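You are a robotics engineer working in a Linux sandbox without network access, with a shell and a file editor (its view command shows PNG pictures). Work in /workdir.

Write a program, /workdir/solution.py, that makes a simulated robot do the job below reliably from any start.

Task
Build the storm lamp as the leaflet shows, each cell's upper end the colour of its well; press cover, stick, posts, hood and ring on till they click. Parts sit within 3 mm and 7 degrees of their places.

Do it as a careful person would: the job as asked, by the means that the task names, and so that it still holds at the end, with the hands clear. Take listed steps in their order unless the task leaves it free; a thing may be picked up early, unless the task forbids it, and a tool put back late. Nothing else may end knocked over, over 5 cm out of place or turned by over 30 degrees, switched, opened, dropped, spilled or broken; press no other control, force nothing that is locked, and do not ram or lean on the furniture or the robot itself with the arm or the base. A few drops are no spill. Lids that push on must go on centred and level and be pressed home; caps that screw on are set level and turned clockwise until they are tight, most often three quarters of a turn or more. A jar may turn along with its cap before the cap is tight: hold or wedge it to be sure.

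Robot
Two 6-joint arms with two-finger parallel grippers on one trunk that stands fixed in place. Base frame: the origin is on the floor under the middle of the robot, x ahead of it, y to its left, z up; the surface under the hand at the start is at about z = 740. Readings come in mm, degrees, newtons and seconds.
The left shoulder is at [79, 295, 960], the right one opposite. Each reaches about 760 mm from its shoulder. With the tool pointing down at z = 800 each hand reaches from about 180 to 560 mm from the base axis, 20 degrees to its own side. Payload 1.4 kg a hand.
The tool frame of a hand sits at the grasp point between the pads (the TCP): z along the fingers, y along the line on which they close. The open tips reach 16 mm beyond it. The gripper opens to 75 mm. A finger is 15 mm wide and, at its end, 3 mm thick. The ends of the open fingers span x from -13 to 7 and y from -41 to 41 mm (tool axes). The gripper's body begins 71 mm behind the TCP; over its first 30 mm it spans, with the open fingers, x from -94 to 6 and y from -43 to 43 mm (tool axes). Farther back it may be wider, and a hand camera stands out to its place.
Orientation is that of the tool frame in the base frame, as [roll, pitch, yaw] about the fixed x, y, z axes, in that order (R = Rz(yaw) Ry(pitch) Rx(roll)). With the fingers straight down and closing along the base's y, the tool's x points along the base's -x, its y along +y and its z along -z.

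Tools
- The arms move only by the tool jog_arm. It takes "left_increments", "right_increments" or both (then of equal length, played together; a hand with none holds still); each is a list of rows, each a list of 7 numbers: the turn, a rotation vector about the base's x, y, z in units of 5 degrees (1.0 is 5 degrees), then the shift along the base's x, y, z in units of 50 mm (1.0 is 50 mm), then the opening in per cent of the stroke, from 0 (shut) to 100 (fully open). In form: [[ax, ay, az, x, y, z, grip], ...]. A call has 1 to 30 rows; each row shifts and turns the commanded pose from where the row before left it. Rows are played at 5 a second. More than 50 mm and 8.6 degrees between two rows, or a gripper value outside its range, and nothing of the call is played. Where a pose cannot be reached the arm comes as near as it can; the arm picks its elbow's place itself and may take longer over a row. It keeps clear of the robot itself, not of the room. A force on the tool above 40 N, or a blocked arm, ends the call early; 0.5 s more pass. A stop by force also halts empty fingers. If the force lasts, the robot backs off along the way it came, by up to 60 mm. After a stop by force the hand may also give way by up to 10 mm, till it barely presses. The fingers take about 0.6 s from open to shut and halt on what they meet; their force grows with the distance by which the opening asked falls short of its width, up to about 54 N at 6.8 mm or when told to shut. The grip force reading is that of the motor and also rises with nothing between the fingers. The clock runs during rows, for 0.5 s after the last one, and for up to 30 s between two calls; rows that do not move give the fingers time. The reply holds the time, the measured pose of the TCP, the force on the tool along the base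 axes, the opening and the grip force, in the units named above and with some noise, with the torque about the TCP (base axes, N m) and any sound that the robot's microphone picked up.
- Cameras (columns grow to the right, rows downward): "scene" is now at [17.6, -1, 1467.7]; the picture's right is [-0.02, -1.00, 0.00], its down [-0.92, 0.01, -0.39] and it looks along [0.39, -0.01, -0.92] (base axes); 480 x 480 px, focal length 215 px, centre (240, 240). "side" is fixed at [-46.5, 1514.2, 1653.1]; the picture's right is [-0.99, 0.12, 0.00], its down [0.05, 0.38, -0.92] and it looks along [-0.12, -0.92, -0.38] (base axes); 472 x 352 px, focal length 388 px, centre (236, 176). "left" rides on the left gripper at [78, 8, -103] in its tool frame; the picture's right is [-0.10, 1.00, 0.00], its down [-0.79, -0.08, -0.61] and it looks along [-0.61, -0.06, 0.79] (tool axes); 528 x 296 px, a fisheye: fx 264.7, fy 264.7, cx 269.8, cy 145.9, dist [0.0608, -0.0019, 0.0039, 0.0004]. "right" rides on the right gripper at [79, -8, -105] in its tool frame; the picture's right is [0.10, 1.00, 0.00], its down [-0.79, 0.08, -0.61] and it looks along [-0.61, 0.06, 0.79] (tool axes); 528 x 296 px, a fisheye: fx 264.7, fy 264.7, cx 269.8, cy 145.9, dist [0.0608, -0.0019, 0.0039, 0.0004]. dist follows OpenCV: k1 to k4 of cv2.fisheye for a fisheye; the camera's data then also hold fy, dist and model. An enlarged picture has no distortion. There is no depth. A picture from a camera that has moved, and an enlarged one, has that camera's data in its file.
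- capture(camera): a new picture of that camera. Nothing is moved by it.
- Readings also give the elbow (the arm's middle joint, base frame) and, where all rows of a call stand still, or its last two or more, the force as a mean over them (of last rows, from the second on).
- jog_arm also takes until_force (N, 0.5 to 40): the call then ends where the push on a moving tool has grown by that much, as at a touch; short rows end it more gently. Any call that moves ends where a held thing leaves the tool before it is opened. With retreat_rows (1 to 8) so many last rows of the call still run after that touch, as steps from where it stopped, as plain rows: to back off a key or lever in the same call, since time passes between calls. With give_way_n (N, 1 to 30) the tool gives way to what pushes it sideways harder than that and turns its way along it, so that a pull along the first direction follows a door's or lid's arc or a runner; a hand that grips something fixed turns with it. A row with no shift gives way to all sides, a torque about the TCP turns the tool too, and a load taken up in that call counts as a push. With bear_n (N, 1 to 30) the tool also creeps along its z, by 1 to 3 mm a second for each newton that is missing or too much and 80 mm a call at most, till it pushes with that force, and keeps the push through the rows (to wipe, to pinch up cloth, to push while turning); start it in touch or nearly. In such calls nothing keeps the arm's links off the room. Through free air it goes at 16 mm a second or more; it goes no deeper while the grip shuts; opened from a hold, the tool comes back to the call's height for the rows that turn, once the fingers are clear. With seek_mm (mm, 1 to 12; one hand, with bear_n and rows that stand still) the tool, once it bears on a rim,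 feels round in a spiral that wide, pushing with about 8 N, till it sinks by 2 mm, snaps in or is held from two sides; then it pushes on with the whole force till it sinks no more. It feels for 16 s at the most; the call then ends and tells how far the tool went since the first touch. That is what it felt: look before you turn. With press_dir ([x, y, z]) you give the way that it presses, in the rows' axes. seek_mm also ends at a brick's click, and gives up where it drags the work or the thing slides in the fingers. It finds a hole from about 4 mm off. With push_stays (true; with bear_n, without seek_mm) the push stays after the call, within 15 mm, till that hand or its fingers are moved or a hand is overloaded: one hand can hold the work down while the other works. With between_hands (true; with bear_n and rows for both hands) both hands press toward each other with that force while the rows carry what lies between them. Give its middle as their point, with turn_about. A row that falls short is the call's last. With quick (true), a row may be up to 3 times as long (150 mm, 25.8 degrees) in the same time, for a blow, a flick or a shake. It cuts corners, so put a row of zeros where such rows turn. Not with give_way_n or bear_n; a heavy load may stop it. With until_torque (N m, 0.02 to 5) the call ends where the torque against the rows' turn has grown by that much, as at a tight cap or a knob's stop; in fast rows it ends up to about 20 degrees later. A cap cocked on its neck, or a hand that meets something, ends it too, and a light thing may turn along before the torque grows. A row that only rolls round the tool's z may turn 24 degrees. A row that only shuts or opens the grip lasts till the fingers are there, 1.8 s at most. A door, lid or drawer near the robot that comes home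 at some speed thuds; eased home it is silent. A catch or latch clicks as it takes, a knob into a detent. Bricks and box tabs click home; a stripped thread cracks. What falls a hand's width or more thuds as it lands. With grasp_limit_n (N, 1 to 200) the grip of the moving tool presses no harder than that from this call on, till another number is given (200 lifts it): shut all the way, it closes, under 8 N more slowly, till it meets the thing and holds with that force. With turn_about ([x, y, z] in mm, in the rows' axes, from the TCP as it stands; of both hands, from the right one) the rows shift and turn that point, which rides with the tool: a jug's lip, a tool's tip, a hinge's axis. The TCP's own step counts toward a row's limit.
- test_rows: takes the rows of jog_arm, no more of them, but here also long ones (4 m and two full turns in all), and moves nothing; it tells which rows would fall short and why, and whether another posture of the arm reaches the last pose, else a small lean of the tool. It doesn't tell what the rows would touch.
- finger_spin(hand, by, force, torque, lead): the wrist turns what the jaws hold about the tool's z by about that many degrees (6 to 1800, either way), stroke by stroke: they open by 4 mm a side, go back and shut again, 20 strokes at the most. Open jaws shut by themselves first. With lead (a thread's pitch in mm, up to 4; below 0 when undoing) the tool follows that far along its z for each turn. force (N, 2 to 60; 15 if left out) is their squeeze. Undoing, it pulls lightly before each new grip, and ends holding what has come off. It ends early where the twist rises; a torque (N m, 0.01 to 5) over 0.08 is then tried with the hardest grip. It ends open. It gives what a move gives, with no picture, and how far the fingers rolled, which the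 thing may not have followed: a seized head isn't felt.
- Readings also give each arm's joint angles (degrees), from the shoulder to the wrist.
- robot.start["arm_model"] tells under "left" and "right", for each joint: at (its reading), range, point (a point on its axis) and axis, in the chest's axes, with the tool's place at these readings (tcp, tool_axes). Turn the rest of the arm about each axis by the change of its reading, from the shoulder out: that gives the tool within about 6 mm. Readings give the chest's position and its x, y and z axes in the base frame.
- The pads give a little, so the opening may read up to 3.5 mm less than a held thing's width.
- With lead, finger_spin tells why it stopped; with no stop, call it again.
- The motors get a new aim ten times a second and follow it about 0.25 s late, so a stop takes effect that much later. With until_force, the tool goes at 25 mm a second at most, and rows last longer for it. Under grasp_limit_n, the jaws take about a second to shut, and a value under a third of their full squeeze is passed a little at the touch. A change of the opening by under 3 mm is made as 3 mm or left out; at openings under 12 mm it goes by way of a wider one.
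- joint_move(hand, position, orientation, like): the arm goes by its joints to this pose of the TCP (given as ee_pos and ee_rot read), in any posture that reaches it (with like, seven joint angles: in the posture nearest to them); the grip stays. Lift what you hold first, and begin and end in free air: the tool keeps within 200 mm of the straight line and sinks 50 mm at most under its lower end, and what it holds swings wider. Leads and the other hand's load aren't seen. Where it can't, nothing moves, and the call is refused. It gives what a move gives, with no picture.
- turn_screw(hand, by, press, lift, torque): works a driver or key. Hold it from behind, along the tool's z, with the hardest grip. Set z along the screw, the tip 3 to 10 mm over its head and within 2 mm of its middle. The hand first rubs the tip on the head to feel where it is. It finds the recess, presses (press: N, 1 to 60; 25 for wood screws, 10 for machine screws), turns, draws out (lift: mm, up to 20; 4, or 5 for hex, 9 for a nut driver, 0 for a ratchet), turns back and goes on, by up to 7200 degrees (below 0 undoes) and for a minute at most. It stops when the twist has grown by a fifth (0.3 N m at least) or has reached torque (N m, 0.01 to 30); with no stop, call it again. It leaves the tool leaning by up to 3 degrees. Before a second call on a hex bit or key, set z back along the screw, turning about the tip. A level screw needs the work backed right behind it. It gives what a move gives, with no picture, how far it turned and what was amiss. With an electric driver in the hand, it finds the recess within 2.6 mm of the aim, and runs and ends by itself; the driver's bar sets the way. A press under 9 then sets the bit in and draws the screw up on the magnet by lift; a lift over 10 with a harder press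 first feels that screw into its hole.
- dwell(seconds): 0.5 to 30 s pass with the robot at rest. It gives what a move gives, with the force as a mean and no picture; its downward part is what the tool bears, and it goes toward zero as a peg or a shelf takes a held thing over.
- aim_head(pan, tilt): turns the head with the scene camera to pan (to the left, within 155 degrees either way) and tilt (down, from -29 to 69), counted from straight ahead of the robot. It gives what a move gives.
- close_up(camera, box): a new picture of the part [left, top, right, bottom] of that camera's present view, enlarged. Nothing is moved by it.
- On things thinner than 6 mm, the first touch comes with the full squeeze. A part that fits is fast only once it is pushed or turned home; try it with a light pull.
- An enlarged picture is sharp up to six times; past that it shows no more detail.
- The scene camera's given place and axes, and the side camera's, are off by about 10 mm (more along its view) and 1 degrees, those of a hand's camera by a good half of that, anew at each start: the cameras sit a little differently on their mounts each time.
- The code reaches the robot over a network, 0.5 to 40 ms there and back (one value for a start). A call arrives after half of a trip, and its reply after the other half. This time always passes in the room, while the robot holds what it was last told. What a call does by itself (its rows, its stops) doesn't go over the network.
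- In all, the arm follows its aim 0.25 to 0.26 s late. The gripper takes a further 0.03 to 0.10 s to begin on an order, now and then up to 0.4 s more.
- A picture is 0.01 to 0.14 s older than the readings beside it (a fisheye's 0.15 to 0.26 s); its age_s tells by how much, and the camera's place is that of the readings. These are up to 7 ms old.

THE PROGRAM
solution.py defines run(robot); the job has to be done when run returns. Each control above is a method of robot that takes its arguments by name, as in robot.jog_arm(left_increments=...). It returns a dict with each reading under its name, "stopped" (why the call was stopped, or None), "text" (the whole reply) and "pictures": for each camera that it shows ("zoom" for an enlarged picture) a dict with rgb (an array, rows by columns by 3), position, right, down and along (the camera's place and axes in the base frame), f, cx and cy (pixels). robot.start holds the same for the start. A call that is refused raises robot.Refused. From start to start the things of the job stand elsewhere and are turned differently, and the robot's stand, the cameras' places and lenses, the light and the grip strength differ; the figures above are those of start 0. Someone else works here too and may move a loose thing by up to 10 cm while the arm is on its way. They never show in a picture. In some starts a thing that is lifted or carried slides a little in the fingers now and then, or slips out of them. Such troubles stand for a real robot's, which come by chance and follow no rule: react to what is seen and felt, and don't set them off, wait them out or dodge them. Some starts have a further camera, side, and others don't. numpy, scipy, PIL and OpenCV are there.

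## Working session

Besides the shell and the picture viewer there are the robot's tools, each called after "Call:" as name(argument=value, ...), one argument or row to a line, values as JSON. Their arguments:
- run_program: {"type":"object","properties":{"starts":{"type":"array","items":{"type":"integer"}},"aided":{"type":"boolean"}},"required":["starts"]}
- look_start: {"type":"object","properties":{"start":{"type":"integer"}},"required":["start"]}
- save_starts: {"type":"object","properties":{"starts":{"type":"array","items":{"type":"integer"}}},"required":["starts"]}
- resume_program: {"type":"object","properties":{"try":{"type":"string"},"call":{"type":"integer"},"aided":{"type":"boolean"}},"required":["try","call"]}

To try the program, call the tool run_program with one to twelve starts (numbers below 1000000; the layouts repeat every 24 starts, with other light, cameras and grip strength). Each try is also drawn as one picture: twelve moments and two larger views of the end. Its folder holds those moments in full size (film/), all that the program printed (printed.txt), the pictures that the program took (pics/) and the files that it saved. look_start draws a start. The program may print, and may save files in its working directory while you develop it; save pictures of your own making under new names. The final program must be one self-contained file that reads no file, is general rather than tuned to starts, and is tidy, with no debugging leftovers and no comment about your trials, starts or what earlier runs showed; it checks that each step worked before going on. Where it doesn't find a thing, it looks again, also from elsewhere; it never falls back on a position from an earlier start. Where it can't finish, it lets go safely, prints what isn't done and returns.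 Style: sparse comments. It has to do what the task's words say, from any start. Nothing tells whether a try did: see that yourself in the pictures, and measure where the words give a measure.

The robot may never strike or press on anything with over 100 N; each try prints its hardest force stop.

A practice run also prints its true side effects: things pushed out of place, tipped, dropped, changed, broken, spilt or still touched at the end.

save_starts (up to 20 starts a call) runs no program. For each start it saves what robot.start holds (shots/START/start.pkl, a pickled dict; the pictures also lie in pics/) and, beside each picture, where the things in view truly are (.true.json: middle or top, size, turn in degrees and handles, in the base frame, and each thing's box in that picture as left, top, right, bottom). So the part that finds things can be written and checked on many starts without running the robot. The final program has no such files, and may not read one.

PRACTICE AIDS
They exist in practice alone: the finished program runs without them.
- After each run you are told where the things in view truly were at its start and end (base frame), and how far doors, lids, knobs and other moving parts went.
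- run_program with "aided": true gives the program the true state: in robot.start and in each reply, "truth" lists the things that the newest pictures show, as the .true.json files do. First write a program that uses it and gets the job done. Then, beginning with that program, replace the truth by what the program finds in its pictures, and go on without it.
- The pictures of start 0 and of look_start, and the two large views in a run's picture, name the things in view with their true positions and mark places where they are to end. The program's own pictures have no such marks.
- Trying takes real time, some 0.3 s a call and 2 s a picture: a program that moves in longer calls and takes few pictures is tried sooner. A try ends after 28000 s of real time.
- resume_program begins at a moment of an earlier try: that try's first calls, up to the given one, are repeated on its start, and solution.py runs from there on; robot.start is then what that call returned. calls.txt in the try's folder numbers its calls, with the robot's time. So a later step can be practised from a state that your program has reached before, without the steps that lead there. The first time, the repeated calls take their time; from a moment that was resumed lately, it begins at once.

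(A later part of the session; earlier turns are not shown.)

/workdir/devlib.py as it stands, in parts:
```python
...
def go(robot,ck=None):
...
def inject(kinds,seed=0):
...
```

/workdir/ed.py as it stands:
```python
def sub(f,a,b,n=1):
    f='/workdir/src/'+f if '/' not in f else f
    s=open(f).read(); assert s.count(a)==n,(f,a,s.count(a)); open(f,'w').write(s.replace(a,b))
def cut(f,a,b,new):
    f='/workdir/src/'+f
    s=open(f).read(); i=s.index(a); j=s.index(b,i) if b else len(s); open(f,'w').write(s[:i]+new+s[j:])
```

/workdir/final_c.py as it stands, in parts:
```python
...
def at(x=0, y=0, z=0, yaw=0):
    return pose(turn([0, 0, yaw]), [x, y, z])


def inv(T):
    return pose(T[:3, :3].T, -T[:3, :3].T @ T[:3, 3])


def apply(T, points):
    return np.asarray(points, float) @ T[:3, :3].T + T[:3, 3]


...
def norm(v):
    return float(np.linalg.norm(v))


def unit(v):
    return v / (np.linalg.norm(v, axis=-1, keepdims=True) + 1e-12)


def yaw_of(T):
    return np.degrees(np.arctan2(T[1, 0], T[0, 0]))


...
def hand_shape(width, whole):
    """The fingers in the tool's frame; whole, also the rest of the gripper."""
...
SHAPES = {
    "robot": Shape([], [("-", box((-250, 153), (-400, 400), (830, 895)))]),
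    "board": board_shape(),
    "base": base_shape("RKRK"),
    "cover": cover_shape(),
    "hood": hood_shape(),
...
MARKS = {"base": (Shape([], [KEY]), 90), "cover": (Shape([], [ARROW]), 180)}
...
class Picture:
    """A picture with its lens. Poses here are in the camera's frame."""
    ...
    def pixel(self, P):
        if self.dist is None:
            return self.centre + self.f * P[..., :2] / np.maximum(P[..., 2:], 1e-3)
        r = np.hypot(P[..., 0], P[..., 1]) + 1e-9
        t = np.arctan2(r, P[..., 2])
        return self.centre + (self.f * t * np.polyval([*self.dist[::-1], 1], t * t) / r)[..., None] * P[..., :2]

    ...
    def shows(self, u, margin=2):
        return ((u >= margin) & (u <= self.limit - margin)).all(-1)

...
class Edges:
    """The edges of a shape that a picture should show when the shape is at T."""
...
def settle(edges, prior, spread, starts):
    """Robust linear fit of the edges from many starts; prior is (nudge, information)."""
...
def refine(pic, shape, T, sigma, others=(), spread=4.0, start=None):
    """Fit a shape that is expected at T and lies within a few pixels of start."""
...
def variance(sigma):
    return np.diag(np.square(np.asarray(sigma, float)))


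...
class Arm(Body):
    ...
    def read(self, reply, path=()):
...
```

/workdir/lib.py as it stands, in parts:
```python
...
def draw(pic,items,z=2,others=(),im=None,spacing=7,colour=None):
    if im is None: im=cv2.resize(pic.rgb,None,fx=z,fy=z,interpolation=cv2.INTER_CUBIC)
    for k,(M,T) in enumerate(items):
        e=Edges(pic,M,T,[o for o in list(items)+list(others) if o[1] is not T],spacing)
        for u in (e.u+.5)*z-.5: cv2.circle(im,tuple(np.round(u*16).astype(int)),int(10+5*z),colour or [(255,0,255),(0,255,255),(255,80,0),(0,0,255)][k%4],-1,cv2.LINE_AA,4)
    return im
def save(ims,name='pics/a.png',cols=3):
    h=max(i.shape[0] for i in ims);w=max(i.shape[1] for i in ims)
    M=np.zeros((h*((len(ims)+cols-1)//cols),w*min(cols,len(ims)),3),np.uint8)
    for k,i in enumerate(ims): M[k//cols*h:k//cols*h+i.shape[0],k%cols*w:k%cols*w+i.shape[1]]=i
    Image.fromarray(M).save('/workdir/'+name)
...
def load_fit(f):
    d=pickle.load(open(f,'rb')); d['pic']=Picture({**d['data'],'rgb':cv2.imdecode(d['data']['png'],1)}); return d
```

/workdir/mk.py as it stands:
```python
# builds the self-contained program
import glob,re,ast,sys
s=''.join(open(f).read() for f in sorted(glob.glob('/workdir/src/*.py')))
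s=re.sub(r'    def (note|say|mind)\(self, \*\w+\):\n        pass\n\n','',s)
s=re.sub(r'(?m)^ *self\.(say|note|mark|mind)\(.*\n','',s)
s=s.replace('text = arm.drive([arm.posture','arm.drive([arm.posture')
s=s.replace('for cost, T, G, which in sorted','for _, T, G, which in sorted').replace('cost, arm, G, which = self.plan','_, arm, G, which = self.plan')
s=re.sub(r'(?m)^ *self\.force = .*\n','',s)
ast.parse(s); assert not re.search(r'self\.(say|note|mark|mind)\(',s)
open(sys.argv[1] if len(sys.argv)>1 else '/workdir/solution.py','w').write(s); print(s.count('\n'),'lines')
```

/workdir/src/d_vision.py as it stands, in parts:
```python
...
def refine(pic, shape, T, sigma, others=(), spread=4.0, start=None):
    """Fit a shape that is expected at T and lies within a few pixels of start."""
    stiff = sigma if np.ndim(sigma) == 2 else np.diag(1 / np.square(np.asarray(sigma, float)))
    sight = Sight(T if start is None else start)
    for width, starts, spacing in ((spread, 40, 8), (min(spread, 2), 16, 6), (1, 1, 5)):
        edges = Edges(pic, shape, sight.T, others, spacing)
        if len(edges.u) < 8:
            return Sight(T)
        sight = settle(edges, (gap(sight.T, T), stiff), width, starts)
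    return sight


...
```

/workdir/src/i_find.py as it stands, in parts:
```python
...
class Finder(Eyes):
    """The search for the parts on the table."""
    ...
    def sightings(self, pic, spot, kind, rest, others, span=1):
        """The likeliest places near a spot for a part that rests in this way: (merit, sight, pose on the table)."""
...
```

View /workdir/m.png

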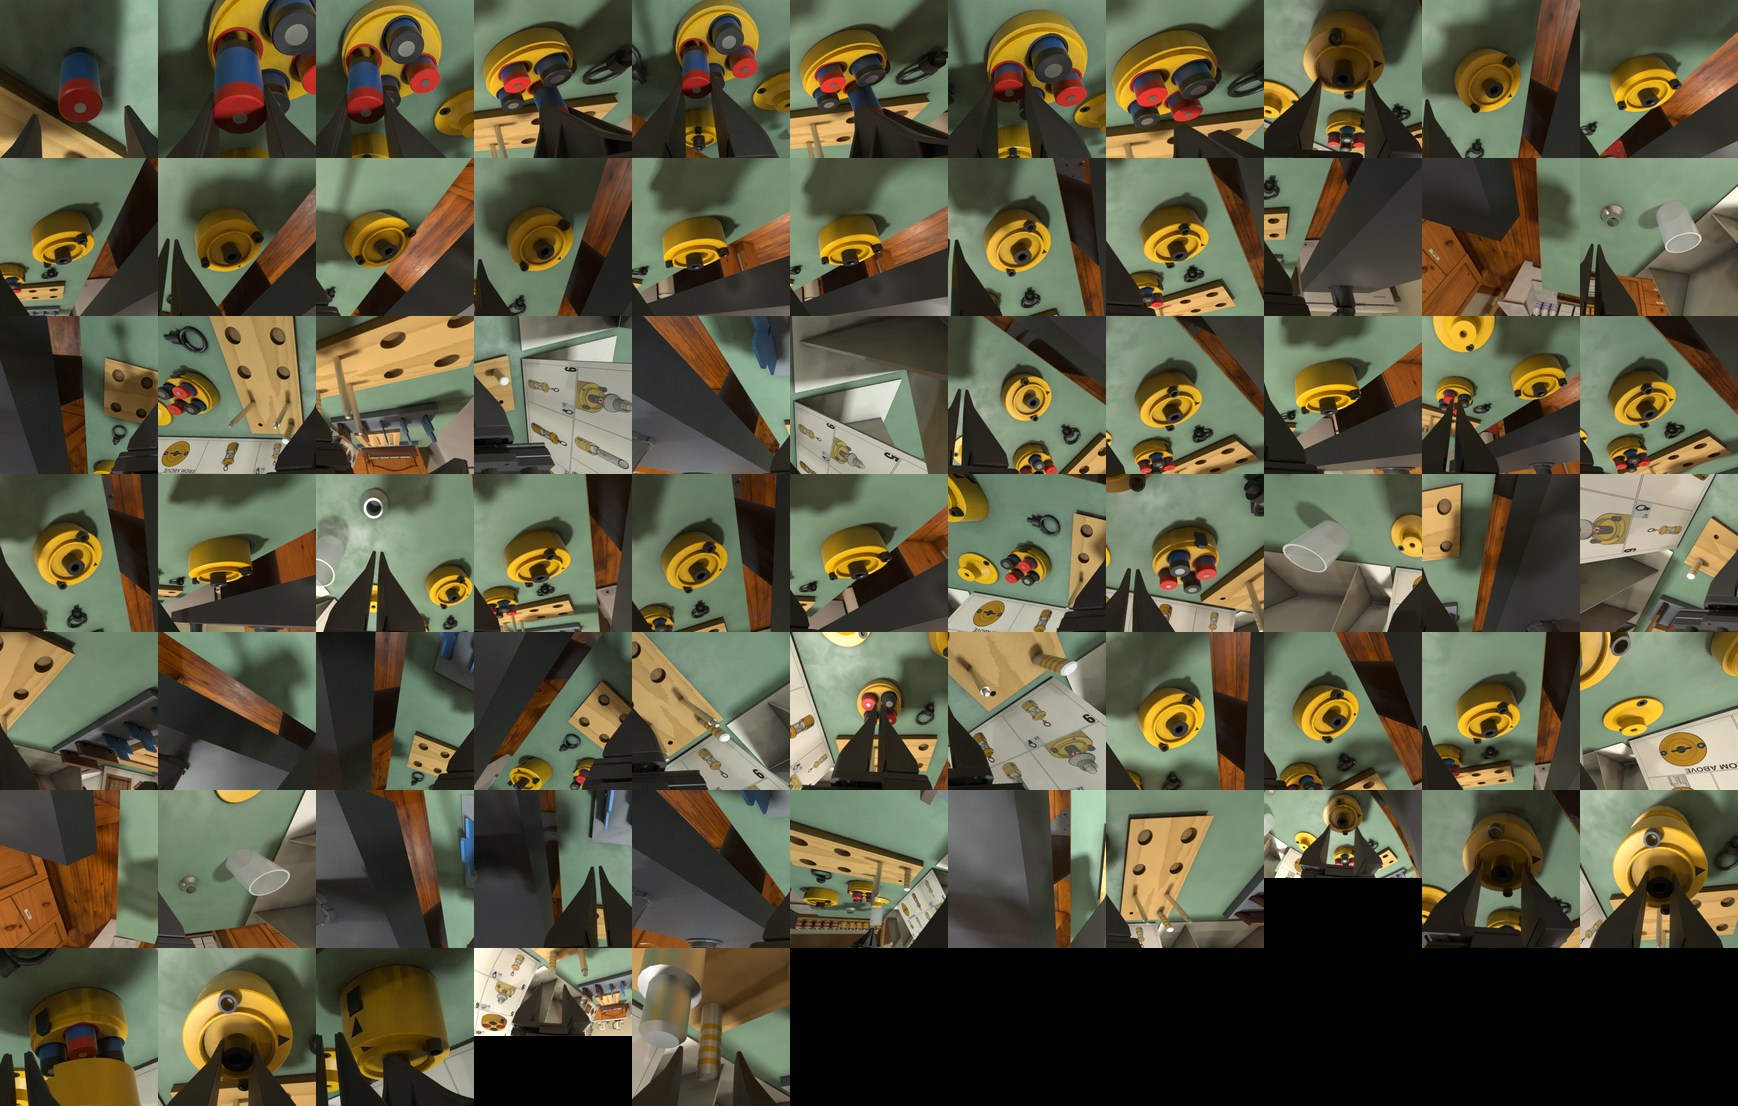

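```bash
cd /workdir && cat > u3.py <<'E'
from lib import *
import json
d='runs/050_start88/pics/'
def load(n):
    j=json.load(open(n[:-4]+'.json')); j['rgb']=np.array(Image.open(n).convert('RGB')); return Picture(j)
class C:
    def __init__(s,T): s.T=T
    def place(s): return s.T
    def doubt(s): return variance([2,2,2,.5,.5,.5])
class A: pass
f=Finder.__new__(Finder); f.parts=[]; f.attempt=1
ims=[]
for n in sorted(glob.glob(d+'*_zoom.png'),key=lambda s:int(s.split('/')[-1].split('_')[0])):
    k=int(n.split('/')[-1].split('_')[0])
    if not (395<k<500 or 595<k<700 or 950<k<970): continue
    pic=load(n); pic.arm=A(); pic.arm.camera=C(pic.read)
    P=apply(inv(pic.read),np.array([266,-261,770.]))
    if not pic.shows(pic.pixel(P),60): continue
    r=f.sightings(pic,np.array([266,-261.]),'cover',at(),[],0)
    if r:
        m,s,T=r[0]; sc={}
        for yaw in (0,180):
            T2=s.T@at(yaw=yaw); sc[yaw]=round(float(refine(pic,MARKS['cover'][0],T2,[.3]*5+[1],[(SHAPES['cover'],T2)],2).score),2)
        u=pic.pixel(apply(s.T,[0,38,40])).astype(int).clip(0,527)
        print(k,'%.2f'%m,T[:3,3].round(),round(yaw_of(T)),sc,'mean',pic.rgb.mean().round(),pic.rgb[u[1],u[0]],'f',round(pic.f),'dist',round(norm(P)))
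        im=cv2.resize(draw(pic,[(SHAPES['cover'],s.T)],1),None,fx=.45,fy=.45,interpolation=cv2.INTER_AREA); cv2.putText(im,'%d %.2f'%(k,m),(3,18),0,.6,(255,0,0),2); ims.append(im)
save(ims[:42],'m.png',7)
E
python u3.py
```

```text
396 0.36 [ 276. -257.  740.] 60 {0: 0.0, 180: 0.65} mean 82.0 [21 18 13] f 515 dist 185
399 0.36 [ 275. -256.  740.] -120 {0: 0.64, 180: 0.0} mean 76.0 [227 185 109] f 469 dist 167
402 0.32 [ 274. -257.  740.] -120 {0: 0.67, 180: 0.0} mean 75.0 [162 123  61] f 422 dist 150
410 0.27 [ 261. -237.  740.] -126 {0: 0.0, 180: 0.01} mean 100.0 [255 216 143] f 495 dist 294
413 0.35 [ 264. -245.  740.] -126 {0: 0.0, 180: 0.0} mean 75.0 [125  86  21] f 522 dist 258
416 0.40 [ 260. -251.  740.] -126 {0: 0.0, 180: 0.01} mean 83.0 [240 185  67] f 524 dist 255
419 0.38 [ 255. -259.  740.] -126 {0: 0.0, 180: 0.0} mean 85.0 [230 175  34] f 583 dist 282
423 0.38 [ 268. -248.  740.] -126 {0: 0.0, 180: 0.0} mean 80.0 [250 189  20] f 522 dist 286
426 0.38 [ 267. -239.  740.] -126 {0: 0.0, 180: 0.0} mean 96.0 [255 194  26] f 501 dist 284
429 0.39 [ 258. -264.  740.] -120 {0: 0.0, 180: 0.01} mean 74.0 [228 173  19] f 524 dist 296
432 0.39 [ 260. -260.  740.] -120 {0: 0.0, 180: 0.0} mean 81.0 [228 173  25] f 510 dist 271
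435 0.39 [ 264. -258.  740.] -126 {0: 0.0, 180: 0.01} mean 71.0 [222 168  13] f 556 dist 284
436 0.36 [ 264. -257.  740.] -126 {0: 0.0, 180: 0.0} mean 93.0 [226 171  14] f 392 dist 284
439 0.35 [ 263. -241.  740.] -126 {0: 0.0, 180: 0.0} mean 69.0 [112  75   9] f 564 dist 256
442 0.34 [ 265. -242.  740.] -126 {0: 0.0, 180: 0.0} mean 75.0 [124  84   9] f 502 dist 259
445 0.38 [ 259. -260.  740.] -126 {0: 0.0, 180: 0.01} mean 92.0 [246 187  37] f 482 dist 279
449 0.37 [ 266. -243.  740.] -126 {0: 0.0, 180: 0.01} mean 93.0 [185 134  20] f 433 dist 258
453 0.33 [ 263. -240.  740.] -126 {0: 0.0, 180: 0.03} mean 81.0 [129  88  10] f 381 dist 289
456 0.35 [ 266. -245.  740.] -126 {0: 0.0, 180: 0.0} mean 64.0 [114  78  16] f 539 dist 263
459 0.37 [ 259. -249.  740.] -126 {0: 0.0, 180: 0.0} mean 78.0 [183 132  17] f 460 dist 251
462 0.38 [ 265. -259.  740.] -126 {0: 0.0, 180: 0.01} mean 79.0 [240 183  17] f 500 dist 266
465 0.39 [ 268. -254.  740.] -126 {0: 0.0, 180: 0.02} mean 82.0 [245 185  16] f 477 dist 256
468 0.37 [ 266. -245.  740.] -126 {0: 0.0, 180: 0.0} mean 77.0 [218 165  37] f 616 dist 289
471 0.40 [ 272. -250.  740.] -126 {0: 0.0, 180: 0.01} mean 83.0 [243 184  21] f 515 dist 330
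475 0.39 [ 266. -250.  740.] -126 {0: 0.0, 180: 0.01} mean 85.0 [237 179  20] f 463 dist 264
478 0.39 [ 260. -259.  740.] -126 {0: 0.0, 180: 0.0} mean 84.0 [232 175  32] f 549 dist 274
481 0.37 [ 264. -244.  740.] -126 {0: 0.0, 180: 0.0} mean 73.0 [126  88  28] f 412 dist 229
484 0.40 [ 260. -250.  740.] -126 {0: 0.0, 180: 0.0} mean 80.0 [242 189  75] f 554 dist 259
487 0.38 [ 259. -254.  740.] 54 {0: 0.0, 180: 0.0} mean 84.0 [250 195  44] f 509 dist 260
490 0.36 [ 265. -244.  740.] -126 {0: 0.0, 180: 0.02} mean 88.0 [163 115  15] f 426 dist 261
493 0.39 [ 255. -260.  740.] -126 {0: 0.0, 180: 0.0} mean 98.0 [253 194  49] f 571 dist 288
598 0.37 [ 253. -253.  740.] -126 {0: 0.0, 180: 0.0} mean 87.0 [243 193  88] f 483 dist 315
601 0.38 [ 259. -248.  740.] -126 {0: 0.0, 180: 0.01} mean 78.0 [153 111  40] f 528 dist 253
604 0.39 [ 256. -252.  740.] -126 {0: 0.0, 180: 0.0} mean 86.0 [233 180  59] f 498 dist 260
607 0.38 [ 254. -260.  740.] -126 {0: 0.0, 180: 0.0} mean 100.0 [242 186  59] f 513 dist 289
610 0.39 [ 267. -251.  740.] -126 {0: 0.0, 180: 0.01} mean 83.0 [247 186  23] f 444 dist 256
614 0.36 [ 265. -242.  740.] -126 {0: 0.0, 180: 0.0} mean 86.0 [136  95  29] f 610 dist 283
617 0.39 [ 263. -258.  740.] -126 {0: 0.0, 180: 0.02} mean 81.0 [255 203  18] f 510 dist 249
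620 0.39 [ 256. -258.  740.] -126 {0: 0.0, 180: 0.0} mean 89.0 [244 187  46] f 638 dist 309
623 0.40 [ 270. -250.  740.] -126 {0: 0.0, 180: 0.0} mean 91.0 [246 185  19] f 561 dist 325
624 0.39 [ 272. -250.  740.] -126 {0: 0.0, 180: 0.0} mean 82.0 [220 165  16] f 464 dist 325
627 0.36 [ 265. -244.  740.] -126 {0: 0.0, 180: 0.01} mean 79.0 [143  98  14] f 581 dist 287
630 0.35 [ 266. -243.  740.] -126 {0: 0.0, 180: 0.01} mean 92.0 [136  93  14] f 429 dist 258
633 0.38 [ 253. -259.  740.] -126 {0: 0.0, 180: 0.0} mean 94.0 [237 182  55] f 436 dist 261
636 0.38 [ 257. -262.  740.] -126 {0: 0.0, 180: 0.0} mean 86.0 [236 179  32] f 442 dist 267
639 0.36 [ 257. -248.  740.] -126 {0: 0.0, 180: 0.0} mean 70.0 [246 194  87] f 367 dist 258
642 0.39 [ 260. -250.  740.] -126 {0: 0.0, 180: 0.0} mean 78.0 [215 163  48] f 545 dist 260
646 0.39 [ 262. -251.  740.] -126 {0: 0.0, 180: 0.0} mean 82.0 [244 185  48] f 576 dist 276
649 0.38 [ 256. -261.  740.] -126 {0: 0.0, 180: 0.0} mean 88.0 [239 182  34] f 440 dist 264
652 0.29 [ 265. -264.  740.] -126 {0: 0.0, 180: 0.05} mean 84.0 [251 190  14] f 462 dist 252
655 0.37 [ 265. -248.  740.] -126 {0: 0.0, 180: 0.01} mean 78.0 [126  85   7] f 485 dist 240
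658 0.39 [ 260. -253.  740.] -126 {0: 0.0, 180: 0.01} mean 85.0 [248 190  58] f 543 dist 246
661 0.36 [ 254. -262.  740.] -126 {0: 0.0, 180: 0.0} mean 116.0 [255 197  39] f 507 dist 371
664 0.38 [ 259. -253.  740.] -126 {0: 0.0, 180: 0.0} mean 83.0 [246 188  46] f 550 dist 267
667 0.36 [ 259. -248.  740.] -126 {0: 0.0, 180: 0.0} mean 72.0 [166 117  13] f 474 dist 261
670 0.38 [ 255. -260.  740.] -126 {0: 0.0, 180: 0.0} mean 94.0 [254 192  40] f 475 dist 261
673 0.38 [ 257. -263.  740.] -120 {0: 0.0, 180: 0.0} mean 82.0 [237 181  27] f 436 dist 264
676 0.35 [ 254. -257.  740.] -126 {0: 0.0, 180: 0.0} mean 82.0 [255 208  37] f 367 dist 338
679 0.38 [ 260. -255.  740.] -126 {0: 0.0, 180: 0.0} mean 74.0 [215 164  42] f 470 dist 262
683 0.38 [ 263. -249.  740.] -126 {0: 0.0, 180: 0.0} mean 80.0 [234 179  54] f 545 dist 261
686 0.38 [ 256. -263.  740.] -120 {0: 0.0, 180: 0.0} mean 86.0 [255 197  30] f 516 dist 262
689 0.40 [ 265. -258.  740.] -120 {0: 0.0, 180: 0.01} mean 83.0 [243 184  14] f 527 dist 284
699 0.05 [ 258. -282.  740.] 0 {0: 0.0, 180: 0.0} mean 111.0 [124 100  19] f 354 dist 410
954 0.38 [ 264. -240.  740.] -126 {0: 0.58, 180: 0.02} mean 95.0 [238 200 140] f 525 dist 189
957 0.35 [ 263. -240.  740.] -126 {0: 0.56, 180: 0.0} mean 79.0 [164 130  82] f 477 dist 169
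959 0.33 [ 261. -242.  740.] -126 {0: 0.65, 180: 0.02} mean 69.0 [113  85  50] f 425 dist 150
962 0.07 [ 264. -229.  740.] 72 {0: 0.0, 180: 0.0} mean 81.0 [107  78  34] f 469 dist 181
```

View /workdir/m.png

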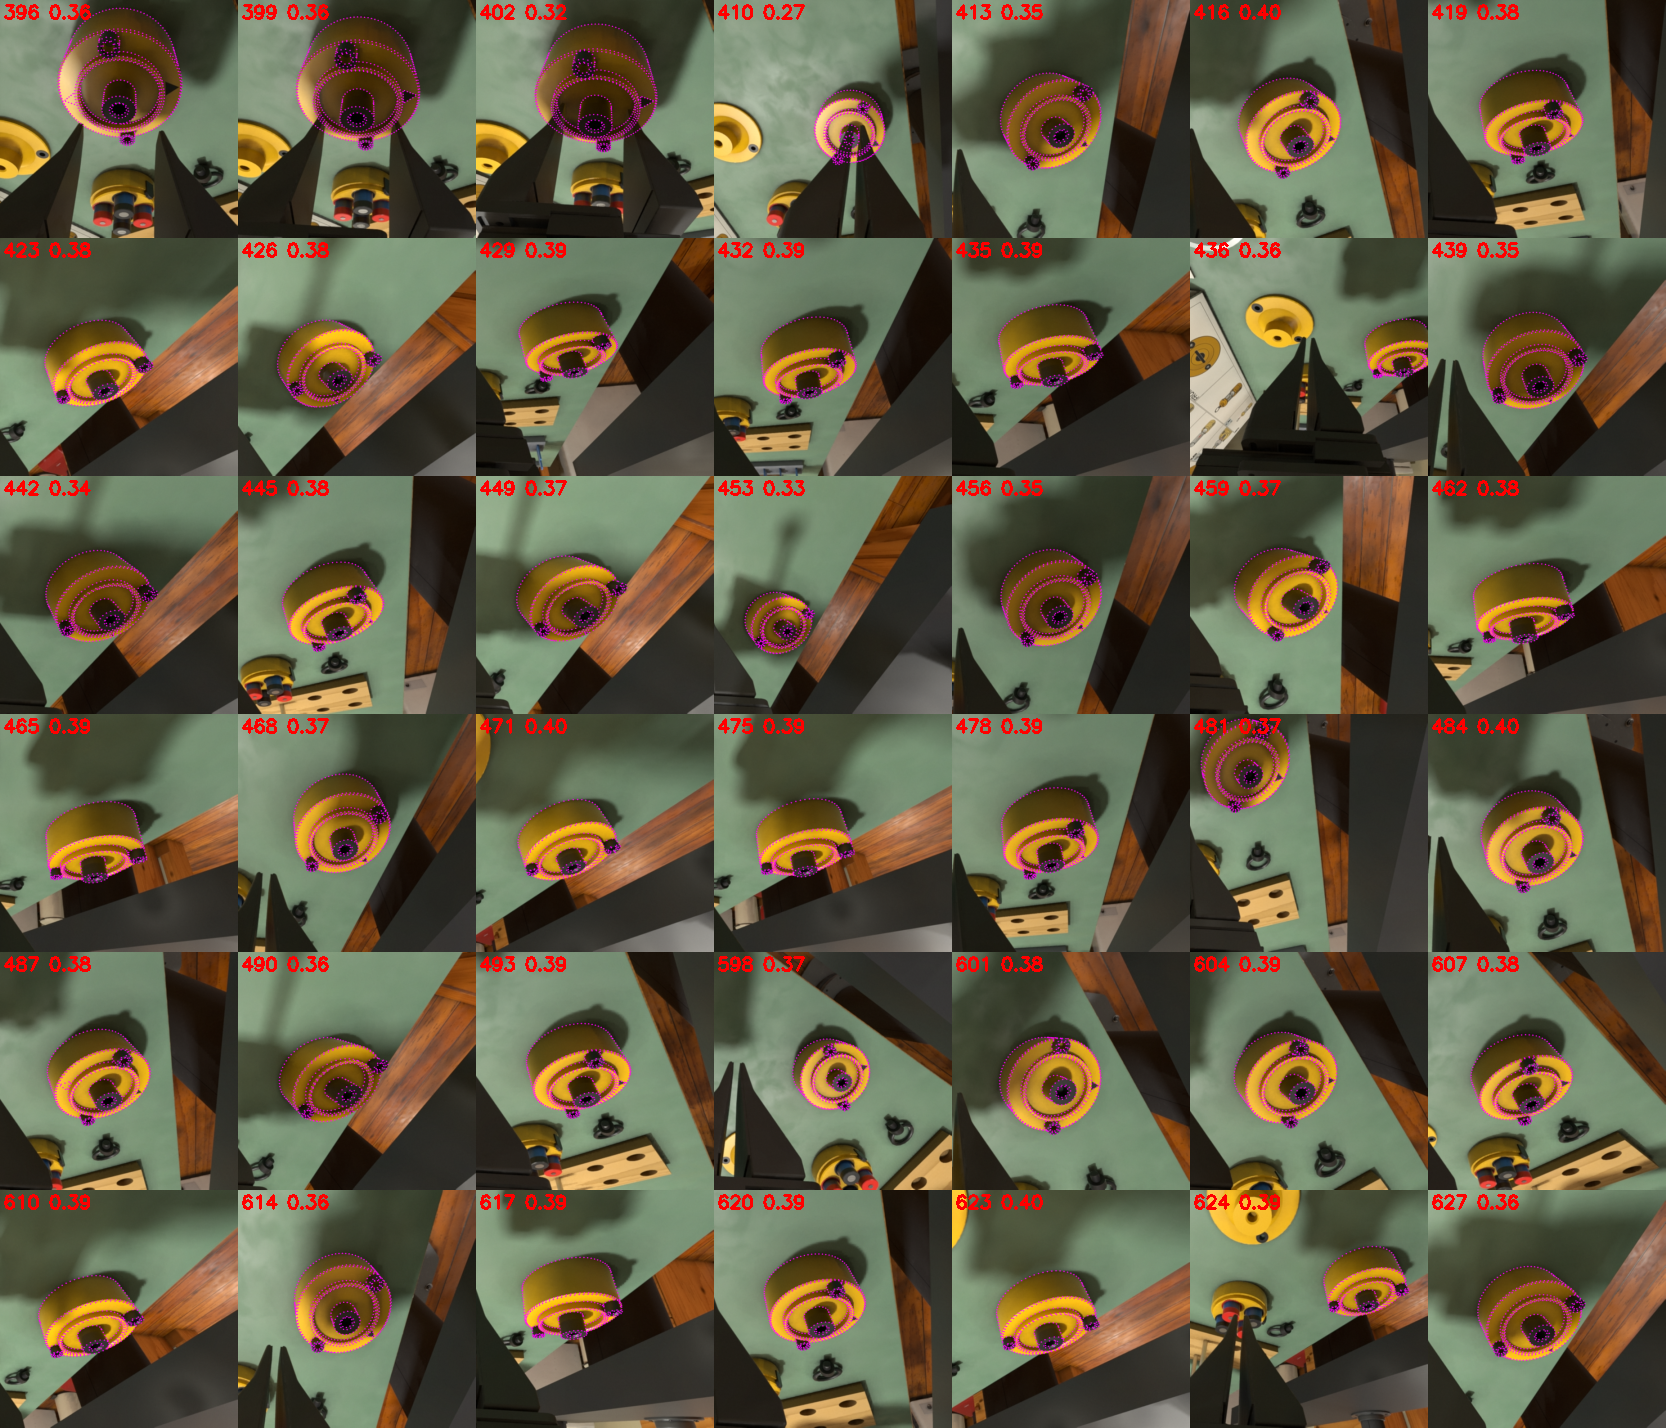

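```bash
cd /workdir && cat > u4.py <<'E'
exec(open('u3.py').read().split('ims=[]')[0])
def zoom(n,pic,T,radius):
    P=apply(T,SHAPES['cover'].middle); c=pic.pixel(P); k=264/(pic.f*radius/norm(P))
    M=np.array([[k,0,263.5-k*c[0]],[0,k,263.5-k*c[1]]]); j=json.load(open(n[:-4]+'.json'))
    j['rgb']=cv2.warpAffine(pic.rgb,M,(528,528),flags=cv2.INTER_CUBIC); cc=M@[*pic.centre,1]; j.update(f=pic.f*k,cx=cc[0]+.5,cy=cc[1]+.5); return Picture(j)
print(SHAPES['cover'].size,SHAPES['base'].size)
for n in sorted(glob.glob(d+'*_zoom.png'),key=lambda s:int(s.split('/')[-1].split('_')[0])):
    k=int(n.split('/')[-1].split('_')[0])
    if not (405<k<500 or 595<k<650): continue
    pic=load(n); pic.arm=A(); pic.arm.camera=C(pic.read)
    if not pic.shows(pic.pixel(apply(inv(pic.read),np.array([266,-261,770.]))),60): continue
    m,s,T=f.sightings(pic,np.array([266,-261.]),'cover',at(),[],0)[0]; out=[]
    S=s.T@at(yaw=0 if yaw_of(T)<0 else 180)
    for r in (58,75):
        z=zoom(n,pic,S,r); s2=refine(z,SHAPES['cover'],S,[1,1,1,.7,.7,2],[],3)
        out.append(['%.2f'%s2.score]+['%.2f'%refine(z,MARKS['cover'][0],s2.T@at(yaw=y),[.3]*5+[1],[(SHAPES['cover'],s2.T@at(yaw=y))],2).score for y in (0,180)])
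    fine=[]
    for y in (0,180):
        e=Edges(pic,MARKS['cover'][0],S@at(yaw=y),[(SHAPES['cover'],S@at(yaw=y))],2.5); fine.append('%d:%.2f'%(len(e.u),settle(e,(np.zeros(6),np.diag(1/np.array([.3]*5+[1])**2)),2,16).score if len(e.u)>3 else 0))
    print(k,'el %d'%np.degrees(np.arcsin(unit(inv(S)[:3,3]-[0,0,40])[2])),*out,fine)
E
python u4.py
```

```text
71.63797875428926 67.75368993641601
410 el 64 ['0.12', '0.28', '0.00'] ['0.17', '0.44', '0.00'] ['16:0.67', '33:0.01']
413 el 60 ['0.15', '0.42', '0.00'] ['0.22', '0.00', '0.00'] ['12:0.62', '40:0.00']
416 el 52 ['0.20', '0.32', '0.00'] ['0.27', '0.00', '0.00'] ['11:0.62', '30:0.01']
419 el 33 ['0.21', '0.23', '0.00'] ['0.27', '0.00', '0.00'] ['10:0.39', '30:0.00']
423 el 39 ['0.16', '0.00', '0.00'] ['0.22', '0.00', '0.00'] ['2:0.00', '29:0.00']
426 el 52 ['0.15', '0.00', '0.00'] ['0.23', '0.00', '0.00'] ['9:0.33', '27:0.00']
429 el 26 ['0.16', '0.00', '0.00'] ['0.22', '0.00', '0.00'] ['0:0.00', '27:0.01']
432 el 31 ['0.18', '0.00', '0.00'] ['0.24', '0.00', '0.00'] ['4:0.09', '28:0.00']
435 el 30 ['0.19', '0.00', '0.01'] ['0.25', '0.00', '0.01'] ['0:0.00', '30:0.01']
436 el 30 ['0.09', '0.00', '0.00'] ['0.13', '0.00', '0.01'] ['0:0.00', '21:0.04']
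439 el 50 ['0.18', '0.00', '0.00'] ['0.25', '0.00', '0.00'] ['8:0.32', '45:0.00']
442 el 45 ['0.14', '0.00', '0.00'] ['0.20', '0.00', '0.00'] ['5:0.13', '31:0.00']
445 el 36 ['0.15', '0.00', '0.00'] ['0.22', '0.00', '0.00'] ['10:0.32', '27:0.00']
449 el 45 ['0.14', '0.00', '0.00'] ['0.20', '0.00', '0.00'] ['4:0.08', '28:0.01']
453 el 57 ['0.07', '0.11', '0.00'] ['0.12', '0.00', '0.00'] ['8:0.21', '29:0.03']
456 el 57 ['0.16', '0.00', '0.00'] ['0.23', '0.00', '0.00'] ['10:0.51', '42:0.00']
459 el 49 ['0.14', '0.00', '0.00'] ['0.22', '0.00', '0.00'] ['6:0.23', '29:0.00']
462 el 25 ['0.17', '0.00', '0.01'] ['0.23', '0.00', '0.00'] ['0:0.00', '29:0.03']
465 el 27 ['0.17', '0.00', '0.00'] ['0.23', '0.00', '0.01'] ['0:0.00', '31:0.03']
468 el 53 ['0.19', '0.00', '0.00'] ['0.26', '0.00', '0.00'] ['10:0.47', '34:0.00']
471 el 37 ['0.13', '0.00', '0.00'] ['0.20', '0.00', '0.00'] ['2:0.00', '31:0.01']
475 el 30 ['0.16', '0.00', '0.00'] ['0.21', '0.00', '0.00'] ['0:0.00', '29:0.01']
478 el 34 ['0.20', '0.00', '0.00'] ['0.26', '0.00', '0.00'] ['8:0.28', '30:0.00']
481 el 66 ['0.14', '0.40', '0.00'] ['0.21', '0.55', '0.00'] ['13:0.66', '27:0.00']
484 el 51 ['0.21', '0.42', '0.00'] ['0.28', '0.00', '0.00'] ['13:0.63', '31:0.00']
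487 el 43 ['0.19', '0.00', '0.00'] ['0.25', '0.00', '0.00'] ['9:0.39', '30:0.00']
490 el 46 ['0.12', '0.00', '0.00'] ['0.18', '0.00', '0.00'] ['5:0.12', '26:0.02']
493 el 36 ['0.20', '0.31', '0.00'] ['0.27', '0.38', '0.00'] ['13:0.55', '30:0.00']
598 el 59 ['0.13', '0.14', '0.00'] ['0.20', '0.29', '0.00'] ['12:0.61', '22:0.00']
601 el 63 ['0.19', '0.49', '0.00'] ['0.26', '0.58', '0.01'] ['13:0.71', '42:0.01']
604 el 52 ['0.17', '0.00', '0.00'] ['0.25', '0.00', '0.00'] ['10:0.52', '28:0.00']
607 el 40 ['0.17', '0.00', '0.00'] ['0.24', '0.42', '0.00'] ['15:0.60', '27:0.00']
610 el 35 ['0.14', '0.00', '0.00'] ['0.21', '0.00', '0.00'] ['0:0.00', '28:0.01']
614 el 62 ['0.19', '0.49', '0.00'] ['0.25', '0.00', '0.00'] ['13:0.69', '45:0.00']
617 el 24 ['0.19', '0.00', '0.00'] ['0.25', '0.00', '0.00'] ['0:0.00', '29:0.02']
620 el 39 ['0.21', '0.00', '0.00'] ['0.28', '0.00', '0.00'] ['11:0.53', '30:0.00']
623 el 37 ['0.15', '0.00', '0.00'] ['0.22', '0.00', '0.00'] ['0:0.00', '28:0.00']
624 el 37 ['0.11', '0.00', '0.00'] ['0.16', '0.00', '0.01'] ['0:0.00', '22:0.01']
627 el 50 ['0.17', '0.00', '0.00'] ['0.23', '0.00', '0.00'] ['8:0.30', '51:0.01']
630 el 46 ['0.11', '0.00', '0.00'] ['0.18', '0.00', '0.00'] ['4:0.12', '28:0.01']
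633 el 39 ['0.14', '0.00', '0.00'] ['0.22', '0.35', '0.00'] ['11:0.54', '24:0.00']
636 el 35 ['0.14', '0.00', '0.00'] ['0.21', '0.00', '0.00'] ['5:0.17', '24:0.00']
639 el 59 ['0.11', '0.12', '0.00'] ['0.17', '0.18', '0.00'] ['10:0.46', '21:0.01']
642 el 52 ['0.19', '0.00', '0.00'] ['0.27', '0.00', '0.00'] ['11:0.57', '31:0.01']
646 el 50 ['0.19', '0.00', '0.00'] ['0.27', '0.00', '0.00'] ['10:0.51', '31:0.00']
649 el 33 ['0.15', '0.00', '0.00'] ['0.22', '0.00', '0.00'] ['7:0.23', '24:0.00']
```

```bash
cd /workdir && python - <<'E'
from ed import *
sub('d_vision.py','edges = Edges(pic, shape, sight.T, others, spacing)','edges = Edges(pic, shape, sight.T, others, spacing * min(1, shape.size / 28))')
E
cat > u5.py <<'E'
from lib import *
import random,collections,copy
print({k:round(s.size) for k,s in SHAPES.items()},[round(m.size) for m,_ in MARKS.values()],hand_shape(0,False).size)
fs=[f for r in ('029','035','037','049') for f in glob.glob('runs/%s*/fits/*.pkl'%r) if 75<int(f[-8:-4])<420]; random.seed(1); random.shuffle(fs)
R=collections.Counter(); n=collections.Counter(); worst=collections.defaultdict(list)
for f in fs:
    if min(n['base'],n['cover'])>=250: break
    d=pickle.load(open(f,'rb'))
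    for (k,c),(T0,T,s) in d['fits'].items():
        if k in MARKS and s>.27 and n[k]<250 and (k=='cover' or not any(kk=='cover' and norm((S-T)[:3,3])<60 for (kk,_),S in d['parts'].items())):
            n[k]+=1; d=load_fit(f); pic=d['pic']; mark,period=MARKS[k]
            mm=norm(T[:3,3])/pic.f; z=min(1,2*mm)
            if z<1:
                j=dict(d['data']); j['rgb']=cv2.resize(pic.rgb,None,fx=z,fy=z,interpolation=cv2.INTER_AREA); j.update(f=j['f']*z,cx=j['cx']*z,cy=j['cy']*z); pic=Picture(j)
            others=[(SHAPES[kk],S) for (kk,cc),S in d['parts'].items() if kk!=k]+[(hand_shape(w,True),S) for w,S in d['hands']]
            for name in ('old','new'):
                m=copy.copy(mark)
                if name=='old': m.size=99
                sc={y:refine(pic,m,T@at(yaw=y),[.3]*5+[1],others+[(SHAPES[k],T@at(yaw=y))],2).score for y in range(0,360,period)}
                second,best=sorted(sc,key=sc.get)[-2:]
                r='none' if sc[best]<max(.25,sc[second]+.15) else 'ok' if best==0 else 'WRONG'
                R[k,name,r]+=1; worst[k,name].append(max(v for y,v in sc.items() if y))
                if r=='WRONG': print(f,k,name,sc)
print(sorted(R.items())); print({k:np.sort(v)[-5:].round(2) for k,v in worst.items()})
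E
time python u5.py
```

```text
{'robot': 449, 'board': 148, 'base': 68, 'cover': 72, 'hood': 70, 'stick': 37, 'red cell': 31, 'black cell': 31, 'reflector': 38, 'globe': 60, 'post': 50, 'ring': 37} [14, 8] 46.491397053648534
[(('base', 'new', 'none'), 73), (('base', 'new', 'ok'), 177), (('base', 'old', 'none'), 80), (('base', 'old', 'ok'), 170), (('cover', 'new', 'none'), 8), (('cover', 'new', 'ok'), 242), (('cover', 'old', 'none'), 49), (('cover', 'old', 'ok'), 201)]
{('base', 'old'): array([0.16, 0.16, 0.17, 0.19, 0.25]), ('base', 'new'): array([0.23, 0.23, 0.24, 0.28, 0.3 ]), ('cover', 'old'): array([0.05, 0.05, 0.08, 0.08, 0.09]), ('cover', 'new'): array([0.09, 0.09, 0.13, 0.13, 0.14])}
real	1m7.902s
user	1m2.560s
sys	0m1.872s
```

```bash
cd /workdir && python - <<'E'
from ed import *
sub('d_vision.py','spacing * min(1, shape.size / 28))','spacing / 3 if shape.size < 10 else spacing)')
E
python u5.py | tail -2; python mk.py final_d.py; python lint.py final_d.py
cat > solution.py <<'E'
import sys; sys.path.insert(0,'/workdir')
from devlib import *
def run(robot):
    seed=int(abs(robot.start['left_ee_pos'][0])*10); rng=np.random.default_rng(seed)
    inject([str(k) for k in rng.choice(['cover','globe','reflector','hood','stick','post','ring'],2,replace=False,p=[.2,.3,.1,.1,.1,.1,.1])],seed)
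    go(robot)
E
```

```text
[(('base', 'new', 'none'), 80), (('base', 'new', 'ok'), 170), (('base', 'old', 'none'), 80), (('base', 'old', 'ok'), 170), (('cover', 'new', 'none'), 8), (('cover', 'new', 'ok'), 242), (('cover', 'old', 'none'), 49), (('cover', 'old', 'ok'), 201)]
{('base', 'old'): array([0.16, 0.16, 0.17, 0.19, 0.25]), ('base', 'new'): array([0.16, 0.16, 0.17, 0.19, 0.25]), ('cover', 'old'): array([0.05, 0.05, 0.08, 0.08, 0.09]), ('cover', 'new'): array([0.06, 0.08, 0.08, 0.09, 0.12])}
2332 lines
unused def run 2324
unused const _
long []
blank runs [] trailing []
```

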